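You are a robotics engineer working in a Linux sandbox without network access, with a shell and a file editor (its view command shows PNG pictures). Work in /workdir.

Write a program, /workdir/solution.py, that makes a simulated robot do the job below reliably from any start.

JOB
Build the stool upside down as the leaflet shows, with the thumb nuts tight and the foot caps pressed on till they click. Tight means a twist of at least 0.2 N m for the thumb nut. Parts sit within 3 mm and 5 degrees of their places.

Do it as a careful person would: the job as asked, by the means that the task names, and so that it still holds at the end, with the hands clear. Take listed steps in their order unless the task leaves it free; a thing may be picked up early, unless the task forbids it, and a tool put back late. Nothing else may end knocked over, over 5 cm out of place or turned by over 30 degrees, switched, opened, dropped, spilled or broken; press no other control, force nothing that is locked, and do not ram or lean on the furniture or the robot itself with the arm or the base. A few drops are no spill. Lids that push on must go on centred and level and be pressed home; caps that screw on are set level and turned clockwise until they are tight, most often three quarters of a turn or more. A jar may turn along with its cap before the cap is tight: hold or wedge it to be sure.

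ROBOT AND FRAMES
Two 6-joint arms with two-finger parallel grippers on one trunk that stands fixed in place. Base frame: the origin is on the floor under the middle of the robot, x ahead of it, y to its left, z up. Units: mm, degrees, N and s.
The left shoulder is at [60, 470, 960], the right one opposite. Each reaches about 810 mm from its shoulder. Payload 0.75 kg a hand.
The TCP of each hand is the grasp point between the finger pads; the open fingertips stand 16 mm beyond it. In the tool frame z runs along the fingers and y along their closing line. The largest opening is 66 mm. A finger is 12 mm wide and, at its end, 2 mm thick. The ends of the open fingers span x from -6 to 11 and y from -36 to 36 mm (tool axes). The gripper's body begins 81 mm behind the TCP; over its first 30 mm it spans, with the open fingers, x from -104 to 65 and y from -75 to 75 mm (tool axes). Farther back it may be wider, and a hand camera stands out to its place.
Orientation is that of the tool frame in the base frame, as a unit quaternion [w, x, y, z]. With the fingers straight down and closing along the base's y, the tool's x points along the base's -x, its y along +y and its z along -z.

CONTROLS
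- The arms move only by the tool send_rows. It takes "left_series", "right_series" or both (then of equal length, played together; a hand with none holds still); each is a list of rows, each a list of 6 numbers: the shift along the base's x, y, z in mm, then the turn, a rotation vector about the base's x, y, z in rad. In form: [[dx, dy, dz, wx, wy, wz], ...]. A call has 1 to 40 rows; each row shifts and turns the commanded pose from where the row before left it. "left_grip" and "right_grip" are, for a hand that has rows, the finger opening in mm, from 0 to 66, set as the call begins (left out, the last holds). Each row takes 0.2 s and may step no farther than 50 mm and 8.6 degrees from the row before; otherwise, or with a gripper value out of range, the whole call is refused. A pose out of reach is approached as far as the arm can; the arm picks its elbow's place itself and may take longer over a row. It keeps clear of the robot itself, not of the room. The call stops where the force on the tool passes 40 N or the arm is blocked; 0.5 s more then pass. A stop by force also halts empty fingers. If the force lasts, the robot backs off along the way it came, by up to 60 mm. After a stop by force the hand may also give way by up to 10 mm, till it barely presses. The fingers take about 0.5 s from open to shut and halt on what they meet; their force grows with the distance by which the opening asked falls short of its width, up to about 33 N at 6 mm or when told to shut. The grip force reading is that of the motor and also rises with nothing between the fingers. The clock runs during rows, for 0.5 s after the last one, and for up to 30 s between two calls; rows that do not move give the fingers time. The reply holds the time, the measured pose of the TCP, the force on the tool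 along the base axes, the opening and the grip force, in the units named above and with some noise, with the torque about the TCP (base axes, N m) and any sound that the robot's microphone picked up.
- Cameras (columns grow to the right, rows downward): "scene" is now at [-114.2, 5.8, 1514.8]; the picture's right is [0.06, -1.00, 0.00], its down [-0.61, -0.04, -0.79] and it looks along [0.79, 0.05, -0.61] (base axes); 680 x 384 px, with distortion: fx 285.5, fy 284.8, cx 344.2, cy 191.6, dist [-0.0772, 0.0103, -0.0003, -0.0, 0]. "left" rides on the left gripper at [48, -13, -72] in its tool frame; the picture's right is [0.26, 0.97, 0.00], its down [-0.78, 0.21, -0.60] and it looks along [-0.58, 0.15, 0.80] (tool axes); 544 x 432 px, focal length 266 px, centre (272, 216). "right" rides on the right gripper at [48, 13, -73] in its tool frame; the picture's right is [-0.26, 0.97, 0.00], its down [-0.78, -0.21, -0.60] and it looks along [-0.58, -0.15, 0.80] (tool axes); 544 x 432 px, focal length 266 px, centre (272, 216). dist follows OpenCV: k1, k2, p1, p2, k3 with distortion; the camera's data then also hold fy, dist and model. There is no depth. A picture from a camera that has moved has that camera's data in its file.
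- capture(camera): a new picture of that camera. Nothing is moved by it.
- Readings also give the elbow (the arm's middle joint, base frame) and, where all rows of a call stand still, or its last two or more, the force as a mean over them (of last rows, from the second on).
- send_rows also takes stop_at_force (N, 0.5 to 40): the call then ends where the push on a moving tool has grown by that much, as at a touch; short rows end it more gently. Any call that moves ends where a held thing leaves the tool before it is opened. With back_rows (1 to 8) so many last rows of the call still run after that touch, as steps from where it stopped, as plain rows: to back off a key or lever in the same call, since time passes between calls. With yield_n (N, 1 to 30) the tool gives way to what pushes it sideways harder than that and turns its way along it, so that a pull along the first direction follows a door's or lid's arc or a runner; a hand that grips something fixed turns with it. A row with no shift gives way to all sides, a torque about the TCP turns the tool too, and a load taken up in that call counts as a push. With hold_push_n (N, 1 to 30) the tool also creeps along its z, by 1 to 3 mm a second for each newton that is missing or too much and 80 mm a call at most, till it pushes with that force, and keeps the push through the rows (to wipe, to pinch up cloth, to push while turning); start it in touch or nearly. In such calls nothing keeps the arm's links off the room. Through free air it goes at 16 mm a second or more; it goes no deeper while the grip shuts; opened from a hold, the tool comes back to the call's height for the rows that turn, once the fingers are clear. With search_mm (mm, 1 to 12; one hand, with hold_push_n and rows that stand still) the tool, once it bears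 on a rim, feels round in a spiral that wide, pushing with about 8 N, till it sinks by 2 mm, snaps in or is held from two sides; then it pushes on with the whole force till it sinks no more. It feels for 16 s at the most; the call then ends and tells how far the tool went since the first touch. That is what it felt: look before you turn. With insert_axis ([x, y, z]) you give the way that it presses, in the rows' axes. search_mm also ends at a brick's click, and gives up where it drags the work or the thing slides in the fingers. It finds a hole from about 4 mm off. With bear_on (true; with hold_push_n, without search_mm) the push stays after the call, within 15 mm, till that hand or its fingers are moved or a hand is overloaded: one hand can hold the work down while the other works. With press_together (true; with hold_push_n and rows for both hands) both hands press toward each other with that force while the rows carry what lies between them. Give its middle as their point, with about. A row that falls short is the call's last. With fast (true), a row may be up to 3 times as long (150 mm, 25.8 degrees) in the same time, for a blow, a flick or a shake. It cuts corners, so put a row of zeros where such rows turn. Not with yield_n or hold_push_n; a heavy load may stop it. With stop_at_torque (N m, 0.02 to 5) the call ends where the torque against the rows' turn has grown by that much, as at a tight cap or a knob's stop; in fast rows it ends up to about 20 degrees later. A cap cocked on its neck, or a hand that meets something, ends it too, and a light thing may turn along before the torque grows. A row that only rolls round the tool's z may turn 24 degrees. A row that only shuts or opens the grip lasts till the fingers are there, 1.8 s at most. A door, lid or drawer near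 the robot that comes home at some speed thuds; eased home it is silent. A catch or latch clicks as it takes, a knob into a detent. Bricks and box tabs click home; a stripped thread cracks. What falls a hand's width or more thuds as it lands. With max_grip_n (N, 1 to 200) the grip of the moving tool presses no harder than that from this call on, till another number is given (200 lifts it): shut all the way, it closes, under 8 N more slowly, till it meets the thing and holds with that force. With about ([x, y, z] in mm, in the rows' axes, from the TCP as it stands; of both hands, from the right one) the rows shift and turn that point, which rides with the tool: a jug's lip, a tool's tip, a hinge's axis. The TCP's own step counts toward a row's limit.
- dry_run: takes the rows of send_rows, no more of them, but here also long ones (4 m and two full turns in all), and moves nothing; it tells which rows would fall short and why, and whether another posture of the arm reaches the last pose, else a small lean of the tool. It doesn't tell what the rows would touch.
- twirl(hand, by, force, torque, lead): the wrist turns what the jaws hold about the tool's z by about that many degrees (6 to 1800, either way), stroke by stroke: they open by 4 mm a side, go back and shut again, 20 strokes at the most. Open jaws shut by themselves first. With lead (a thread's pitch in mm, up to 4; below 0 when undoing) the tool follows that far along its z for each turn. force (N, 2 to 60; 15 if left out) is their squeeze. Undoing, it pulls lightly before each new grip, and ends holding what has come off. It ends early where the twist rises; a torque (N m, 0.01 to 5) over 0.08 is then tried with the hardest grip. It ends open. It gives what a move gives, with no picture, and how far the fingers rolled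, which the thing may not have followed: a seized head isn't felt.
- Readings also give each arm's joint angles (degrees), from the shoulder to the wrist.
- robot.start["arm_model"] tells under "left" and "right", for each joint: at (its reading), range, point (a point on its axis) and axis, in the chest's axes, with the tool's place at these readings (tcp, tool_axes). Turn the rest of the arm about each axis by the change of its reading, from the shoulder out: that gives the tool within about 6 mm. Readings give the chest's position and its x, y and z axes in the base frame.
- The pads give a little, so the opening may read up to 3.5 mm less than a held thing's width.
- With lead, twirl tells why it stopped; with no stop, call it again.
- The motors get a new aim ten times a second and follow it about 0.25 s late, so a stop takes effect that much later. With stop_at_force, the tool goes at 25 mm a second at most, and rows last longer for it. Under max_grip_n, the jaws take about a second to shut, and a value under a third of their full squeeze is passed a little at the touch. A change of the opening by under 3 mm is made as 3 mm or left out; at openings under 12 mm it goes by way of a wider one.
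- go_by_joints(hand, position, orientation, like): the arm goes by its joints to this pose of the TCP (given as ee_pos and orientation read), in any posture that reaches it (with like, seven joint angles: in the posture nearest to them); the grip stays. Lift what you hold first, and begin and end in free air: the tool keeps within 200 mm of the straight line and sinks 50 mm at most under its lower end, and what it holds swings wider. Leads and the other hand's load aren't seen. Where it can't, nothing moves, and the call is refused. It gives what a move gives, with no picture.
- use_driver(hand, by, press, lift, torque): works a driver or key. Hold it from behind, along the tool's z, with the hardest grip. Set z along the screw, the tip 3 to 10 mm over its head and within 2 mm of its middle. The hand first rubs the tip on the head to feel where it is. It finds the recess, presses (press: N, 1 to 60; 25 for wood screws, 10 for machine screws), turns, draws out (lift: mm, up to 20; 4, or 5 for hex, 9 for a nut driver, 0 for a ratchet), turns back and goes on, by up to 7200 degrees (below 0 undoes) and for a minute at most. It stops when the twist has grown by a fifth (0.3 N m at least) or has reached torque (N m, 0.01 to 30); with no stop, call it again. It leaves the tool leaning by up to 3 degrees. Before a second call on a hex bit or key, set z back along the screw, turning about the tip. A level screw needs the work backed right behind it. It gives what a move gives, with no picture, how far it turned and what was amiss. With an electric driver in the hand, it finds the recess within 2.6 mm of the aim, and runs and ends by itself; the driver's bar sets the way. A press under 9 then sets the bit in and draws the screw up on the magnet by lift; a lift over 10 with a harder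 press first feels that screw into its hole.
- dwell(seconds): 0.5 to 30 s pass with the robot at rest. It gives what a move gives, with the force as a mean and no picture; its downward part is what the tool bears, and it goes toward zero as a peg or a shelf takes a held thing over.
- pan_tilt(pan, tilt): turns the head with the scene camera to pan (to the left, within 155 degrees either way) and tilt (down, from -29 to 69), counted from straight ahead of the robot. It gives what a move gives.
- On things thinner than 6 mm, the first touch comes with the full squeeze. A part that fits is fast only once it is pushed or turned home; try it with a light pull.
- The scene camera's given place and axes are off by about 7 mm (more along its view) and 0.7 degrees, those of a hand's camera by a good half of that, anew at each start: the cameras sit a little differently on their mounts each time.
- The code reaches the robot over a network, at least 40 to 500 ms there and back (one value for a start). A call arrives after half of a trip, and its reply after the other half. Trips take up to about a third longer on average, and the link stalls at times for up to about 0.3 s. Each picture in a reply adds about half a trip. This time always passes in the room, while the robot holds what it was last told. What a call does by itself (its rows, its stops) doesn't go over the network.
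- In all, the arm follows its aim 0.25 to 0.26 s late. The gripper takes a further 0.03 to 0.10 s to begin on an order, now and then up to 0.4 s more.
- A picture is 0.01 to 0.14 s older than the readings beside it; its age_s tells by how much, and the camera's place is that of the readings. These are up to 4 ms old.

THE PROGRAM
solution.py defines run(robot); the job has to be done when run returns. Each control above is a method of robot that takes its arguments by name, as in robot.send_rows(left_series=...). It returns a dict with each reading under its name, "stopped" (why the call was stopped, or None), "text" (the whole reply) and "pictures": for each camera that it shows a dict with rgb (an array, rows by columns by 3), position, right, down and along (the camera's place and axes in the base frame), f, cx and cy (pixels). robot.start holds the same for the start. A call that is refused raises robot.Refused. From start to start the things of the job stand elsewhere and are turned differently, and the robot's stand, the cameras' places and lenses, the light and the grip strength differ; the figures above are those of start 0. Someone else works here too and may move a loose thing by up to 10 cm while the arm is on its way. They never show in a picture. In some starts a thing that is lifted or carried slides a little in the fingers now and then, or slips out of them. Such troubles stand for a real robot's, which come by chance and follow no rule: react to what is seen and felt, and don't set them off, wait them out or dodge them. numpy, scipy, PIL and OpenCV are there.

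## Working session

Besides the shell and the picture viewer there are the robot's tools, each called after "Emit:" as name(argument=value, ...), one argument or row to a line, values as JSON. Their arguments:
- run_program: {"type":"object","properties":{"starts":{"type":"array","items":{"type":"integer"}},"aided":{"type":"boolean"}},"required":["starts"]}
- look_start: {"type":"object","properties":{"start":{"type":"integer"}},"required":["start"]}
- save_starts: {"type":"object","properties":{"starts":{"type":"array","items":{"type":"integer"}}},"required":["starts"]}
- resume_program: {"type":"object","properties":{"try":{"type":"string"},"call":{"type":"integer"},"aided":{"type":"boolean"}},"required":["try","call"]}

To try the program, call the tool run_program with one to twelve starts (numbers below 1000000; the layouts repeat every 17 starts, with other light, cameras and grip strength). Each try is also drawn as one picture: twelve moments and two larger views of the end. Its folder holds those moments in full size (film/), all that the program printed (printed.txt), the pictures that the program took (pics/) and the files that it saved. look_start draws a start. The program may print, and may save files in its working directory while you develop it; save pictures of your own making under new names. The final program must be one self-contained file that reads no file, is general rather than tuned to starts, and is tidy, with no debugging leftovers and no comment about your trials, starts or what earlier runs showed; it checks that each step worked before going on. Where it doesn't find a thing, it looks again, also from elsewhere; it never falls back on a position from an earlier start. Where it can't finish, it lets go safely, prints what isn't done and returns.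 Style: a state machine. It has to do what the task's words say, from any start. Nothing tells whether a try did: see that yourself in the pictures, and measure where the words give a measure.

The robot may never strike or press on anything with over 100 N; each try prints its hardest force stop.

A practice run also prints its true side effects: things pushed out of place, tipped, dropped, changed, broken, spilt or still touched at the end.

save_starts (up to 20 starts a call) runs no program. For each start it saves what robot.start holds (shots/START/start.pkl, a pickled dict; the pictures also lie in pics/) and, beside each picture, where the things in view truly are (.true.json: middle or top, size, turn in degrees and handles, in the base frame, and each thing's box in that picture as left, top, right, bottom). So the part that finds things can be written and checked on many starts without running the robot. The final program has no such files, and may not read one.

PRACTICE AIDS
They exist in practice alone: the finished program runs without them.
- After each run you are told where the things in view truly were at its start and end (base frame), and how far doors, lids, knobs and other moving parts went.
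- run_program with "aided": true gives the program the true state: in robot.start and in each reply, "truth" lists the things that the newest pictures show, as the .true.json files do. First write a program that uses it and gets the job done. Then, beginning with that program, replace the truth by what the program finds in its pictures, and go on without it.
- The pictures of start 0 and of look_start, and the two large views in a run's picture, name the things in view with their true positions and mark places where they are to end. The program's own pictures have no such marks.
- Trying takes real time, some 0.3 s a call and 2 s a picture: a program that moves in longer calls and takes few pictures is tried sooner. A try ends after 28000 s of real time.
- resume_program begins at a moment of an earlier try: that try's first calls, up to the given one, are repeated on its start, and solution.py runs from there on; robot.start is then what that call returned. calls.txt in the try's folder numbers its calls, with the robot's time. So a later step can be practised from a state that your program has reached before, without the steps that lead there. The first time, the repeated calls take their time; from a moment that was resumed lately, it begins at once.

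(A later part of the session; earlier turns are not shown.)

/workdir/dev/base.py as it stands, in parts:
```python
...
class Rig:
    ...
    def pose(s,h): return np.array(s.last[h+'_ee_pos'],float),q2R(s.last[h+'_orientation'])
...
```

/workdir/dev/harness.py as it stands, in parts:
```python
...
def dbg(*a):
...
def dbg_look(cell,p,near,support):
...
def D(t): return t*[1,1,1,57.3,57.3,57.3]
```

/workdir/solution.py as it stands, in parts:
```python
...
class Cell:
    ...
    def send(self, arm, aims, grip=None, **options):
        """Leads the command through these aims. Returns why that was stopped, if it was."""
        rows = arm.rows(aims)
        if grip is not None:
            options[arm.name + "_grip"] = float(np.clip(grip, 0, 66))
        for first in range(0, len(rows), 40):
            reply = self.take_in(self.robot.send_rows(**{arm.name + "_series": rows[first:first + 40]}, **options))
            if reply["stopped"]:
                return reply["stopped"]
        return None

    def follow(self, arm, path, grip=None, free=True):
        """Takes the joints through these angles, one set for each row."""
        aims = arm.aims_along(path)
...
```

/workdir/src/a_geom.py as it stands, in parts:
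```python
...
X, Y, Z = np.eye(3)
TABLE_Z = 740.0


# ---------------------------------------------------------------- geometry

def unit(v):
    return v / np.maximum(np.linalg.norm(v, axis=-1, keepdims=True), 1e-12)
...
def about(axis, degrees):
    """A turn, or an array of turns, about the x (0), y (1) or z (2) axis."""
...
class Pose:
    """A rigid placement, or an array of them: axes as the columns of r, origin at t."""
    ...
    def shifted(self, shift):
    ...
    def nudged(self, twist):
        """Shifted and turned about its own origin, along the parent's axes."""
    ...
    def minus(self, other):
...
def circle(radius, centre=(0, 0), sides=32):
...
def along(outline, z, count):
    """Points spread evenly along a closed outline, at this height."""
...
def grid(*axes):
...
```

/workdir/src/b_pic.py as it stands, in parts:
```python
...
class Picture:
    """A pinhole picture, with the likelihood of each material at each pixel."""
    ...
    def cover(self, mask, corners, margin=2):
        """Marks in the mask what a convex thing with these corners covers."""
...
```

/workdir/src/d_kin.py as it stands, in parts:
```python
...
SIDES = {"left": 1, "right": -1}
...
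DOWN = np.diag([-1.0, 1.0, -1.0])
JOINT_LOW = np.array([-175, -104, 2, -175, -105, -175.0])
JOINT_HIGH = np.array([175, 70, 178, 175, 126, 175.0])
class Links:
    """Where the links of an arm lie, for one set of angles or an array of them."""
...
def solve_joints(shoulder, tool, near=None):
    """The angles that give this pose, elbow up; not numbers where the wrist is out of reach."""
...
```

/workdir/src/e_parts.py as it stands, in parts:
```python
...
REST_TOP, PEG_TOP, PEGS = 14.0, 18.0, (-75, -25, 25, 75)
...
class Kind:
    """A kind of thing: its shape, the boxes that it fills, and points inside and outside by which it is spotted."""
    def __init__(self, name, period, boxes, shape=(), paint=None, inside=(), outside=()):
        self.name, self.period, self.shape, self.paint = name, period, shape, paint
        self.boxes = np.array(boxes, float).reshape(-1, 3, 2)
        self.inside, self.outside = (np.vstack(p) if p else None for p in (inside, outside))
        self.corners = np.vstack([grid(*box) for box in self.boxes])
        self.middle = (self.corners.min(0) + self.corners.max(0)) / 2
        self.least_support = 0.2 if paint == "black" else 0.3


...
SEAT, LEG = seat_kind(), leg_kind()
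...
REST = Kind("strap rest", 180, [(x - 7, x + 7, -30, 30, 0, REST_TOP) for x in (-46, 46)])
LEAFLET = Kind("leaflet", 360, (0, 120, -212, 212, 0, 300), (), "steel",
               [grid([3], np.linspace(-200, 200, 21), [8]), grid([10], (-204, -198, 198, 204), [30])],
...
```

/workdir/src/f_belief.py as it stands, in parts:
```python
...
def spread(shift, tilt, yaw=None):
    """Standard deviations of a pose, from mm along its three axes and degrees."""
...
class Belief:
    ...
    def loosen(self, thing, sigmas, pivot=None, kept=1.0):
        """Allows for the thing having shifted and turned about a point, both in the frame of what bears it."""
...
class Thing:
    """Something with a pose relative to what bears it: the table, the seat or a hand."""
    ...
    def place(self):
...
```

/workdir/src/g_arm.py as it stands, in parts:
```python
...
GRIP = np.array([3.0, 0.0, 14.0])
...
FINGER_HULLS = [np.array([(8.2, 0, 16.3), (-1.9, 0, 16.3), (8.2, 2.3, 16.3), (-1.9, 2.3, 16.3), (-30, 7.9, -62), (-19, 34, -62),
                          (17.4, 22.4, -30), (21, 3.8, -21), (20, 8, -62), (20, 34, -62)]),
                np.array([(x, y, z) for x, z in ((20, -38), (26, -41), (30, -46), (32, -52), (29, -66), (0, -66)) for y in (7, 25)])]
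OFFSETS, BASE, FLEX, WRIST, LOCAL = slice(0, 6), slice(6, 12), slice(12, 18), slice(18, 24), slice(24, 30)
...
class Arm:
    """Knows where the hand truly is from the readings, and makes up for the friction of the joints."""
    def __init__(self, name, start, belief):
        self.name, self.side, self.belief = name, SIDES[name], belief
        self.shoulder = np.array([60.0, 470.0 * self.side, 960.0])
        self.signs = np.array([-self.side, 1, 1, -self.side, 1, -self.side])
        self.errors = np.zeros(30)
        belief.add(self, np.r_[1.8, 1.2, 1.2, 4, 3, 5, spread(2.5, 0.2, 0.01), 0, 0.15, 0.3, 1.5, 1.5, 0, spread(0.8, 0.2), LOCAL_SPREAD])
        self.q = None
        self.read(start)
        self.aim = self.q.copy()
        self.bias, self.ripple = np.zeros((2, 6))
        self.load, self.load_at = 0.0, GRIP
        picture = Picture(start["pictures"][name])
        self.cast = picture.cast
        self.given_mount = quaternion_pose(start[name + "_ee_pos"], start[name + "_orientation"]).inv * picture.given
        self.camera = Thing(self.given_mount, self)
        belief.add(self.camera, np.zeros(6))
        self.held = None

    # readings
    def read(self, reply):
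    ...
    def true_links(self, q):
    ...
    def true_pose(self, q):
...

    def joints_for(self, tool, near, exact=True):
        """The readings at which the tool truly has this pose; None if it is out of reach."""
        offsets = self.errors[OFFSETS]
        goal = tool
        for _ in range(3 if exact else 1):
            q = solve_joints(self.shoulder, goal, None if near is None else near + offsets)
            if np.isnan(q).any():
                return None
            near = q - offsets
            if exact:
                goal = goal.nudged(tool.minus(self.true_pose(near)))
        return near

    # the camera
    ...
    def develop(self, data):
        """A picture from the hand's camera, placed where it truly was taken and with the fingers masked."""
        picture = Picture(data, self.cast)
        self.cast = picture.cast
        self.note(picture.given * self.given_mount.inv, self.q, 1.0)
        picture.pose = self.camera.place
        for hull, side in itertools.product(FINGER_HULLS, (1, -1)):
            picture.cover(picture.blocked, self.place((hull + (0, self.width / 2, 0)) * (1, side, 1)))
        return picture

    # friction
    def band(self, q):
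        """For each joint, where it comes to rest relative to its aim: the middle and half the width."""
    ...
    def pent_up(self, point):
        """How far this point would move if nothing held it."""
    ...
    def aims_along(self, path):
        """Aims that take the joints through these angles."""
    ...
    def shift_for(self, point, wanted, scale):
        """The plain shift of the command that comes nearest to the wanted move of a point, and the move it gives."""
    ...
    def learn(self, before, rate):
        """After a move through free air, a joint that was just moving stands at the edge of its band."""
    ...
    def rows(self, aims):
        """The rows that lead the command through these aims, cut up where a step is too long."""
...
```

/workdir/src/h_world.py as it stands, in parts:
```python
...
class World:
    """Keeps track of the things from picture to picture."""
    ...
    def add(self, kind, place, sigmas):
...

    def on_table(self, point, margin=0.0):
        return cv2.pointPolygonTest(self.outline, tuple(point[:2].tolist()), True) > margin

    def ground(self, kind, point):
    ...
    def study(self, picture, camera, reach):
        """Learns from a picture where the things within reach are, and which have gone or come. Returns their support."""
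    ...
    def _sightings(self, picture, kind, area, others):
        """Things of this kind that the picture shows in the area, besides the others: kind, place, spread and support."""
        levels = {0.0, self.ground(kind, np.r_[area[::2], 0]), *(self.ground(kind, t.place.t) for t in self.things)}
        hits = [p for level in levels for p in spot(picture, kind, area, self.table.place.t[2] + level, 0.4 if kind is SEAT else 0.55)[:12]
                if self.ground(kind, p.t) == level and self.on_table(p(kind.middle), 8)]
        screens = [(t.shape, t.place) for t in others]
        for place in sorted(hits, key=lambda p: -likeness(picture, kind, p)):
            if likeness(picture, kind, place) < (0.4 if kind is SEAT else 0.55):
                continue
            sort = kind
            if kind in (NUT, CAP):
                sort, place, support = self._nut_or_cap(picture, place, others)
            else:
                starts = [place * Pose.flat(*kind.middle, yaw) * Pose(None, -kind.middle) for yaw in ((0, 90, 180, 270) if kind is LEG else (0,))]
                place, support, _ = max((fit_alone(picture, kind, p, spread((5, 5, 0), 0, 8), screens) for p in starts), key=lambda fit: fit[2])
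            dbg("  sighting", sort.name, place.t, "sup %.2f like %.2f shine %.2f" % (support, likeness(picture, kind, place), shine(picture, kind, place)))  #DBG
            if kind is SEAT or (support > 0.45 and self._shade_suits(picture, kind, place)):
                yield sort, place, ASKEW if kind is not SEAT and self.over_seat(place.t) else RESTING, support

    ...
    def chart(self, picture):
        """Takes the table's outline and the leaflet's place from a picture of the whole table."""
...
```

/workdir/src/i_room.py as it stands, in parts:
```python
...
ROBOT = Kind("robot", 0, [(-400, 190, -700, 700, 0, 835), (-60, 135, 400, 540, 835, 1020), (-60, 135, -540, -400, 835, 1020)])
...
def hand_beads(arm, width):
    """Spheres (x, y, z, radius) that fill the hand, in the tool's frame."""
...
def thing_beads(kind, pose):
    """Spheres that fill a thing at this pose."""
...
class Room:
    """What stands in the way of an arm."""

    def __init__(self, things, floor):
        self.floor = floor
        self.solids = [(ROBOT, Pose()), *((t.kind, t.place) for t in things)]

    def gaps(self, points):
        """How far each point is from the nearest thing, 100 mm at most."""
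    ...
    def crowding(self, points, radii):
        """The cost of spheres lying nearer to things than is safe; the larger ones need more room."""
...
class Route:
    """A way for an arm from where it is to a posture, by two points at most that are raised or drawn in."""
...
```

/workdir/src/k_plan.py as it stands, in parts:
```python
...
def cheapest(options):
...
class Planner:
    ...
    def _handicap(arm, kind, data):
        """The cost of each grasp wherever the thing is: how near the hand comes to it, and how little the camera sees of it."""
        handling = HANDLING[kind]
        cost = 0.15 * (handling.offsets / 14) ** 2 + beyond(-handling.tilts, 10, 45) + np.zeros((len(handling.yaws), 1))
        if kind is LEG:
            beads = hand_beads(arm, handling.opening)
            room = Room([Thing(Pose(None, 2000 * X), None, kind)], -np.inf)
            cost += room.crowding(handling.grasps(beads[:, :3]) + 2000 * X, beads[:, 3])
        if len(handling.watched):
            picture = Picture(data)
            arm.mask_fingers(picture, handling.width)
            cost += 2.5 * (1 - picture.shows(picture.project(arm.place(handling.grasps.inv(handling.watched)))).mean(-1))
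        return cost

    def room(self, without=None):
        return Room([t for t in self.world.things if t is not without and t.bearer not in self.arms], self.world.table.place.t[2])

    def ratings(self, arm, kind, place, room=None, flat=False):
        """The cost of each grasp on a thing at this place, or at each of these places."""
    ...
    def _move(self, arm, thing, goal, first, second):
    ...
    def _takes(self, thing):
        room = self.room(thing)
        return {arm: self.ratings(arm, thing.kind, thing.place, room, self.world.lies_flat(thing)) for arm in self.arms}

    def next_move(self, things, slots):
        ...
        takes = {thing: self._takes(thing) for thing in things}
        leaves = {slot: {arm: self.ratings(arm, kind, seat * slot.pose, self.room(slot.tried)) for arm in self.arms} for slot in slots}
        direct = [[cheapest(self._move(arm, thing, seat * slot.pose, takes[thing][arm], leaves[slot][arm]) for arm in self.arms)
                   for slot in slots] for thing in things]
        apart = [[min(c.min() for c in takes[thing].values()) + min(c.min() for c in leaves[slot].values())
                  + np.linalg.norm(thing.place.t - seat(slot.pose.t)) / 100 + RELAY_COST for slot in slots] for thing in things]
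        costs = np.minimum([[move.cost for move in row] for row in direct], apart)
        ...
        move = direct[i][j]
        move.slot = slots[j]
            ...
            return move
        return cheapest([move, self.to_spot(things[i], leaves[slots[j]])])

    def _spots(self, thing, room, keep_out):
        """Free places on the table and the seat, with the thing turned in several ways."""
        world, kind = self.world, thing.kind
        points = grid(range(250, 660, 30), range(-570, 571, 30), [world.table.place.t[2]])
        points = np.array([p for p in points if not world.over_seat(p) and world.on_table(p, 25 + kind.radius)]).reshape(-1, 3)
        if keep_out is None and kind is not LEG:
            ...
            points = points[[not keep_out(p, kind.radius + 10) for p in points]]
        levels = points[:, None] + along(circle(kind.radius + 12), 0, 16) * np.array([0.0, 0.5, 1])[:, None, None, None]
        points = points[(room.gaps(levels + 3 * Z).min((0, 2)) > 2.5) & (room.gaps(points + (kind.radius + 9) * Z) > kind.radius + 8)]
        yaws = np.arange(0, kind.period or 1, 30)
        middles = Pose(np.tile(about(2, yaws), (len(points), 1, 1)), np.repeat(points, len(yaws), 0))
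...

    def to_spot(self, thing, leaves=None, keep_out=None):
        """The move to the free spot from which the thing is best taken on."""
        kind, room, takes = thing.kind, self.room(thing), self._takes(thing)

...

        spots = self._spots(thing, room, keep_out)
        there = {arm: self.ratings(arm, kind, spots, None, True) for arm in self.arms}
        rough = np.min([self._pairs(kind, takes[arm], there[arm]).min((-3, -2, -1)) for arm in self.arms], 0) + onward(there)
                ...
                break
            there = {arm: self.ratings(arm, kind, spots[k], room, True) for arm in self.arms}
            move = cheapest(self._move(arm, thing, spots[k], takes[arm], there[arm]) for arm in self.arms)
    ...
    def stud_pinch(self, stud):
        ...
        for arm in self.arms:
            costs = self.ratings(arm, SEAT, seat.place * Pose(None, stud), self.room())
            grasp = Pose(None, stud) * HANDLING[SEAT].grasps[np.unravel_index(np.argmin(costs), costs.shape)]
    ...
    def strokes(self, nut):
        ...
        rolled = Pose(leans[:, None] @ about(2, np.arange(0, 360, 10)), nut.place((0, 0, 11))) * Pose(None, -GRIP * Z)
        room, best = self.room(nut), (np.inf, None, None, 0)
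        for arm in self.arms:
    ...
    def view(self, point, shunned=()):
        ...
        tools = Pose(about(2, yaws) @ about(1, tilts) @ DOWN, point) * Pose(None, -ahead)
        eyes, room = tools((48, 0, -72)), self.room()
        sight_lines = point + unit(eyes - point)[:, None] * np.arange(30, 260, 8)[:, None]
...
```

```bash
cd /workdir; python3 - <<'E'
def sub(p,*pairs):
    s=open(p).read()
    for a,b in pairs:
        assert s.count(a)==1,(p,a,s.count(a))
        s=s.replace(a,b)
    open(p,'w').write(s)
open('dev/ed.py','w').write('''def sub(p,*pairs):
    p='/workdir/src/'+p+'.py' if '/' not in p else p
    s=open(p).read()
    for a,b in pairs:
        assert s.count(a)==1,(p,a,s.count(a))
        s=s.replace(a,b)
    open(p,'w').write(s)
''')
sub('src/i_room.py',('''    def __init__(self, things, floor):
        self.floor = floor
        self.solids = [(ROBOT, Pose()), *((t.kind, t.place) for t in things)]
''','''    def __init__(self, solids, floor=-np.inf):
        self.solids, self.floor = solids, floor

    @staticmethod
    def of(world, without=None):
        standing = [(t.kind, t.place) for t in world.things if t is not without and not isinstance(t.bearer, Arm)]
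        return Room([(ROBOT, Pose()), *standing], world.table.place.t[2])
'''))
sub('src/k_plan.py',('''            room = Room([Thing(Pose(None, 2000 * X), None, kind)], -np.inf)
            cost += room.crowding(handling.grasps(beads[:, :3]) + 2000 * X, beads[:, 3])
''','''            cost += Room([(kind, Pose())]).crowding(handling.grasps(beads[:, :3]), beads[:, 3])
'''),('''    def room(self, without=None):
        return Room([t for t in self.world.things if t is not without and t.bearer not in self.arms], self.world.table.place.t[2])

''',''),
('''        room = self.room(thing)
        return {arm: self.ratings(arm, thing.kind, thing.place, room, self.world.lies_flat(thing)) for arm in self.arms}
''','''        return self._both(thing, thing.place, self.world.lies_flat(thing))

    def _both(self, thing, place, flat=False):
        room = Room.of(self.world, thing)
        return {arm: self.ratings(arm, thing.kind, place, room, flat) for arm in self.arms}
'''),
('''        leaves = {slot: {arm: self.ratings(arm, kind, seat * slot.pose, self.room(slot.tried)) for arm in self.arms} for slot in slots}
        direct = [[cheapest(self._move(arm, thing, seat * slot.pose, takes[thing][arm], leaves[slot][arm]) for arm in self.arms)
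                   for slot in slots] for thing in things]
        apart = [[min(c.min() for c in takes[thing].values()) + min(c.min() for c in leaves[slot].values())
''','''        leaves = {(thing, slot): self._both(thing, seat * slot.pose) for thing in things for slot in slots}
        direct = [[cheapest(self._move(arm, thing, seat * slot.pose, takes[thing][arm], leaves[thing, slot][arm]) for arm in self.arms)
                   for slot in slots] for thing in things]
        apart = [[min(c.min() for c in takes[thing].values()) + min(c.min() for c in leaves[thing, slot].values())
'''),
("self.to_spot(things[i], leaves[slots[j]])","self.to_spot(things[i], leaves[things[i], slots[j]])"),
('''        levels = points[:, None] + along(circle(kind.radius + 12), 0, 16) * np.array([0.0, 0.5, 1])[:, None, None, None]
        points = points[(room.gaps(levels + 3 * Z).min((0, 2)) > 2.5) & (room.gaps(points + (kind.radius + 9) * Z) > kind.radius + 8)]
''','''        disc = grid(range(-104, 105, 8), range(-104, 105, 8), (4, 16))
        points = points[room.gaps(points[:, None] + disc[np.linalg.norm(disc[:, :2], axis=1) < kind.radius + 12]).min(1) > 3.5]
'''),
("kind, room, takes = thing.kind, self.room(thing), self._takes(thing)","kind, takes = thing.kind, self._takes(thing)"),
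("self._spots(thing, room, keep_out)\n","self._spots(thing, keep_out)\n"),
("def _spots(self, thing, room, keep_out):","def _spots(self, thing, keep_out):"),
("        world, kind = self.world, thing.kind\n","        world, kind, room = self.world, thing.kind, Room.of(self.world, thing)\n"),
("world.on_table(p, 25 + kind.radius)","world.inside_table(p) > 25 + kind.radius"),
("there = {arm: self.ratings(arm, kind, spots[k], room, True) for arm in self.arms}","there = self._both(thing, spots[k], True)"),
("Pose(None, stud), self.room())","Pose(None, stud), Room.of(self.world))"),
("room, best = self.room(nut),","room, best = Room.of(self.world, nut),"),
("tools((48, 0, -72)), self.room()","tools((48, 0, -72)), Room.of(self.world)"))
sub('src/e_parts.py',("        self.least_support =","        self.radius = np.linalg.norm((self.corners - self.middle)[:, :2], axis=1).max()\n        self.least_support ="),
('Kind("leaflet", 360, (0, 120, -212, 212, 0, 300), (), "steel",','Kind("leaflet", 360, [(15 * k, 130 - 15 * k, -212, 212, 100 * k, 100 * k + 100) for k in range(3)], (), "steel",'))
sub('src/g_arm.py',('''        picture.pose = self.camera.place
        for hull, side in itertools.product(FINGER_HULLS, (1, -1)):
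            picture.cover(picture.blocked, self.place((hull + (0, self.width / 2, 0)) * (1, side, 1)))
        return picture
''','''        self.mask_fingers(picture, self.width)
        return picture

    def mask_fingers(self, picture, width):
        picture.pose = self.camera.place
        for hull, side in itertools.product(FINGER_HULLS, (1, -1)):
            picture.cover(picture.blocked, self.place((hull + (0, width / 2, 0)) * (1, side, 1)))
'''),("        self.held = None\n","        self.held, self.parked = None, False\n"))
sub('src/h_world.py',('''    def on_table(self, point, margin=0.0):
        return cv2.pointPolygonTest(self.outline, tuple(point[:2].tolist()), True) > margin
''','''    def inside_table(self, point):
        return cv2.pointPolygonTest(self.outline, tuple(point[:2].tolist()), True)

    def lies_flat(self, thing):
        """Whether it lies on a surface, not on a peg."""
        return thing.bearer is not self.table or thing.pose.t[2] < PEG_TOP / 2
'''),("self.on_table(p(kind.middle), 8)","self.inside_table(p(kind.middle)) > 8"))
E
cat > src/j_cell.py <<'E'


# ---------------------------------------------------------------- moving and looking

FINE = spread((0.4, 0.4, 1.5), 0.8)
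CREEP = np.r_[0.4, 0.1, 0.4, np.radians([0.3, 1, 0.3])]


class Upset(Exception):
    """Something has not gone as planned."""


class Cell:
    """The robot, its moves and its pictures."""

    def __init__(self, robot):
        self.robot, self.world = robot, World()
        self.belief = self.world.belief
        self.arms = [Arm(name, robot.start, self.belief) for name in SIDES]
        self.head, self.reply, self.heard = None, robot.start, ""

    def take_in(self, reply):
        for arm in self.arms:
            arm.read(reply)
        self.reply = reply
        self.heard += "".join(line for line in reply["text"].splitlines() if line.startswith("heard"))

    def aim_anew(self, arm, q=None):
        """Sets the arm's command outright, by default so that it rests where it is."""
        q = arm.q if q is None else q
        arm.aim = q - arm.band(q)[0]
        tool = Links(arm.shoulder, arm.aim).tool
        x, y, z, w = Rotation.from_matrix(tool.r).as_quat().tolist()
        self.take_in(self.robot.go_by_joints(hand=arm.name, position=tool.t.tolist(), orientation=[w, x, y, z],
                                             like=np.insert(arm.aim * arm.signs, 2, 0).tolist()))

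    def play(self, arm, rows, grip=None, **options):
        """Sends rows to one arm. Returns why they were stopped, if they were."""
        if grip is not None:
            options[arm.name + "_grip"] = float(np.clip(grip, 0, 66))
        for first in range(0, len(rows), 40):
            self.take_in(self.robot.send_rows(**{arm.name + "_series": rows[first:first + 40]}, **options))
            if self.reply["stopped"]:
                self.aim_anew_after_stop(arm)
                return self.stop
        return None

    def aim_anew_after_stop(self, arm):
        self.stop, self.stopped_reply = self.reply["stopped"], self.reply
        self.aim_anew(arm)

    def send(self, arm, aims, grip=None):
        """Leads the command through these aims."""
        stopped = self.play(arm, arm.rows(aims), grip)
        if stopped:
            raise Upset(stopped)

    def follow(self, arm, path, grip=None, free=True):
        """Takes the joints through these angles, one set for each row."""
        aims = arm.aims_along(path)
        before = ([arm.q] + path)[max(len(path) - 3, 0)]
        arm.ripple[:], arm.parked = 0, False
        self.send(arm, aims + aims[-1:], grip)
        dbg("  follow", arm.name[0], len(path), "miss", arm.q - path[-1], "F", arm.force)  #DBG
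        if free and abs(arm.q - path[-1]).max() > 4:
            self.aim_anew(arm)
            raise Upset("the arm was held up")
        if free:
            arm.learn(before + arm.q - path[-1] if len(path) > 1 else before, 0.25)

    def nudge(self, arm, shift, free=True):
        """Shifts the command without turning it, which the motors follow more finely."""
        before = arm.q
        aim = solve_joints(arm.shoulder, Links(arm.shoulder, arm.aim).tool.shifted(shift), arm.aim)
        if np.isnan(aim).any():
            raise Upset("out of reach")
        self.send(arm, [aim, aim])
        if free:
            arm.learn(before, 0.0)

    def line(self, arm, goal, step=20.0, grip=None, free=True):
        """Moves the tool straight to this pose, easing in at the end."""
        start, q, path = arm.place, arm.q, []
        twist = goal.minus(start)
        count = int(1.5 * max(np.linalg.norm(twist[:3]) / step, np.linalg.norm(twist[3:]) * 250 / step)) + 1
        for share in np.sin(np.arange(1, count + 1) / count * np.pi / 2):
            q = arm.joints_for(start.nudged(twist * share), q)
            path.append(q)
        self.follow(arm, path, grip, free)

    def travel(self, arm, goal, grip=None):
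        """Takes the tool to this pose round whatever is in the way, with the other arm parked."""
        for other in self.arms:
            if other is not arm:
                self.park(other)
        self._go(arm, goal, grip)

    def park(self, arm):
        if not arm.parked:
            self._go(arm, Pose(about(2, 20 * arm.side) @ DOWN, (300, 600 * arm.side, 1060)))
            arm.parked = True

    def _go(self, arm, goal, grip=None):
        held, beads = arm.held, hand_beads(arm, max(arm.width, grip or 0))
        upright = held.pose.r[:, 2] if held and held.kind is LEG and held.place.lean < 15 else None
        if held:
            beads = np.vstack([beads, thing_beads(held.kind, held.pose)])
        route = Route(Room.of(self.world), arm, arm.joints_for(goal, None), beads, upright)
        dbg("  route", arm.name[0], "to", goal.t, "q", route.q[-1].round(), "length %.0f least gap %.1f" % (route.steps.sum(), route.gaps.min()))  #DBG
        if route.gaps.min() < min(route.gaps[0], route.gaps[-1], 2) - 1:
            raise Upset("no free way")
        self.follow(arm, route.path(32 if upright is not None else 48), grip)

    def steer(self, arm, frame, move, tolerance, free=True):
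        """Makes a small move with a frame on the tool."""
        now = arm.place * frame
        shift, expected = arm.shift_for(now.t, move, tolerance)
        if not free or abs((expected - move) / tolerance).max() < 0.85:
            self.nudge(arm, shift, free)
            dbg("  nudge", D(move), "by", shift, "exp", D(expected), "got", D((arm.place * frame).minus(now)))  #DBG
        else:
            rates = arm.true_links(arm.q)[0].rates(now.t) / tolerance[:, None]
            self.follow(arm, [arm.q + np.linalg.solve(rates.T @ rates + 0.5 * np.eye(6), rates.T @ (move / tolerance))])
            dbg("  joints", D(move), "got", D((arm.place * frame).minus(now)))  #DBG

    def settle(self, arm, frame, goal, tolerance, tries=5):
        """Brings a frame on the tool to its goal. Returns the miss, in tolerances."""
        for _ in range(tries):
            miss = goal.minus(arm.place * frame)
            if np.all(abs(miss) < tolerance):
                break
            self.steer(arm, frame, miss, tolerance)
        return abs(goal.minus(arm.place * frame) / tolerance).max()

    def feel_in(self, arm, frame, goal):
        """Sinks the mouth of a hole over what is to go into it, whose top is at the goal. Tells whether it went in."""
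        touches = 0
        for _ in range(32):
            now = arm.place * frame
            move = np.r_[goal.t - now.t, 0, 0, 0]
            height, pent = -move[2], arm.pent_up(now.t)[2]
            dbg("  feel", D(now.minus(goal)), "pent", arm.pent_up(now.t))  #DBG
            if height < -2.8:
                return True
            if pent < -1.5 and height < 1.2 or pent < -4:
                touches += 1
                move[2] = min(-3 - pent, 0)
                if touches > 3:
                    move[:2] += 0.4 * math.sqrt(touches - 3) * np.array([math.cos(2.4 * touches), math.sin(2.4 * touches)])
            elif np.linalg.norm(move[:2]) > 0.6 and height > 0:
                move[2] = -max(0.4 * (height - 1), 0.3)
            else:
                move[2] = -height - 4
            self.steer(arm, frame, move, FINE, free=False)
        return False

    def lower(self, arm, frame, goal, press=0.0):
        """Lowers a frame on the tool to its goal, or till so much of the way is pent up. Returns the height that is left."""
        for _ in range(14):
            now = arm.place * frame
            move = np.r_[goal.t - now.t, 0, 0, 0]
            height, pent = -move[2], -arm.pent_up(now.t)[2]
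            dbg("  lower", D(now.minus(goal)), "pent", arm.pent_up(now.t), "F", arm.force)  #DBG
            if pent > (press if height < 1.5 else press + 5) or height < (-2.5 if press else 0.8):
                break
            move[2] = -np.clip(max(height, 0) + 1.3 * press - pent, 1.5, 7)
            self.steer(arm, frame, move, FINE, free=False)
        return (arm.place * frame).t[2] - goal.t[2]

    def push(self, arm, point, force):
        """Presses straight down with a point of the tool, from where the arm stands."""
        arm.load, arm.load_at = -force, point
        middle, slack = arm.band(arm.q)
        arm.load = 0.0
        aim = arm.q - middle + slack * (0, 0.5, 0, 0, 0, 0)
        self.send(arm, [arm.aim + (aim - arm.aim) * share for share in (0.4, 0.7, 1, 1)])

    def grip(self, arm, width):
        self.send(arm, [arm.aim] * 3, width)

    def look(self, arm, reach=400.0):
        """Takes a picture with the hand's camera and learns from it. Returns the support of the things in it."""
        picture = arm.develop(self.robot.capture(camera=arm.name)["pictures"][arm.name])
        before = arm.place, arm.held and arm.held.pose  #DBG
        if arm.held:
            self.belief.loosen(arm.held, CREEP, GRIP)
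        support = self.world.study(picture, arm.camera, reach)
        dbg("  look", arm.name[0], D(arm.place.minus(before[0])), " ".join("%s %.2f" % (t.kind.name[:4], s) for t, s in support.items()), *(("| held", support.get(arm.held), D(arm.held.pose.minus(before[1]))) if arm.held else ()))  #DBG
        dbg_look(self, picture, list(support), support)  #DBG
        return support

    def overlook(self):
        """Takes a picture of the whole table with the head's camera and learns from it."""
        if self.head is None:
            self.take_in(self.robot.pan_tilt(pan=0, tilt=52))
        picture = Picture(self.robot.capture(camera="scene")["pictures"]["scene"])
        if self.head is None:
            self.head = Thing(picture.given)
            self.belief.add(self.head, spread(5, 0.5))
            self.world.chart(picture)
        picture.pose = self.head.place
        for arm in self.arms:
            links = arm.true_links(arm.q)[0]
            block = grid(*[(-1, 1)] * 3)
            for ends, radius in (((links.shoulder, links.elbow), 55), ((links.elbow, links.wrist), 45)):
                picture.cover(picture.blocked, np.vstack([end + radius * block for end in ends]))
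            picture.cover(picture.blocked, arm.place(np.vstack([grid((-104, 65), (-75, 75), (-200, -80)), grid([3], (-40, 40), [16])])))
        support = self.world.study(picture, self.head, 1500)
        dbg("  overlook", " ".join("%s %.2f" % (t.kind.name[:4], s) for t, s in support.items()))  #DBG
        dbg_look(self, picture, list(support), support)  #DBG
        return picture
E
python3 - <<'E'
exec(open('/workdir/dev/ed.py').read())
sub('j_cell',('''            if self.reply["stopped"]:
                self.aim_anew_after_stop(arm)
                return self.stop
        return None

    def aim_anew_after_stop(self, arm):
        self.stop, self.stopped_reply = self.reply["stopped"], self.reply
        self.aim_anew(arm)

''','''            if reply["stopped"]:
                self.aim_anew(arm)
                break
        return reply

'''),("            self.take_in(self.robot.send_rows(**{arm.name + \"_series\": rows[first:first + 40]}, **options))","            reply = self.take_in(self.robot.send_rows(**{arm.name + \"_series\": rows[first:first + 40]}, **options))"),
('"""Sends rows to one arm. Returns why they were stopped, if they were."""','"""Sends rows to one arm and returns the reply."""'),
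("self.play(arm, arm.rows(aims), grip)\n","self.play(arm, arm.rows(aims), grip)[\"stopped\"]\n"),
("self.head, self.reply, self.heard = None, robot.start, \"\"","self.head, self.heard = None, \"\""),
("        self.reply = reply\n",""),
('if line.startswith("heard"))\n','if line.startswith("heard"))\n        return reply\n'),
('''class Upset(Exception):
    """Something has not gone as planned."""


''',''))
sub('a_geom',("TABLE_Z = 740.0\n",'''TABLE_Z = 740.0


class Upset(Exception):
    """Something has not gone as planned."""
'''))
sub('g_arm',('''    def joints_for(self, tool, near, exact=True):
        """The readings at which the tool truly has this pose; None if it is out of reach."""
        offsets = self.errors[OFFSETS]
        goal = tool
        for _ in range(3 if exact else 1):
            q = solve_joints(self.shoulder, goal, None if near is None else near + offsets)
            if np.isnan(q).any():
                return None
            near = q - offsets
            if exact:
                goal = goal.nudged(tool.minus(self.true_pose(near)))
        return near
''','''    def joints_for(self, tool, near):
        """The readings at which the tool truly has this pose."""
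        offsets, goal = self.errors[OFFSETS], tool
        for _ in range(3):
            near = solve_joints(self.shoulder, goal, None if near is None else near + offsets) - offsets
            if not np.all((near > JOINT_LOW) & (near < JOINT_HIGH)):
                raise Upset("out of reach")
            goal = goal.nudged(tool.minus(self.true_pose(near)))
        return near
'''))
E
```

```text
(no output)
```

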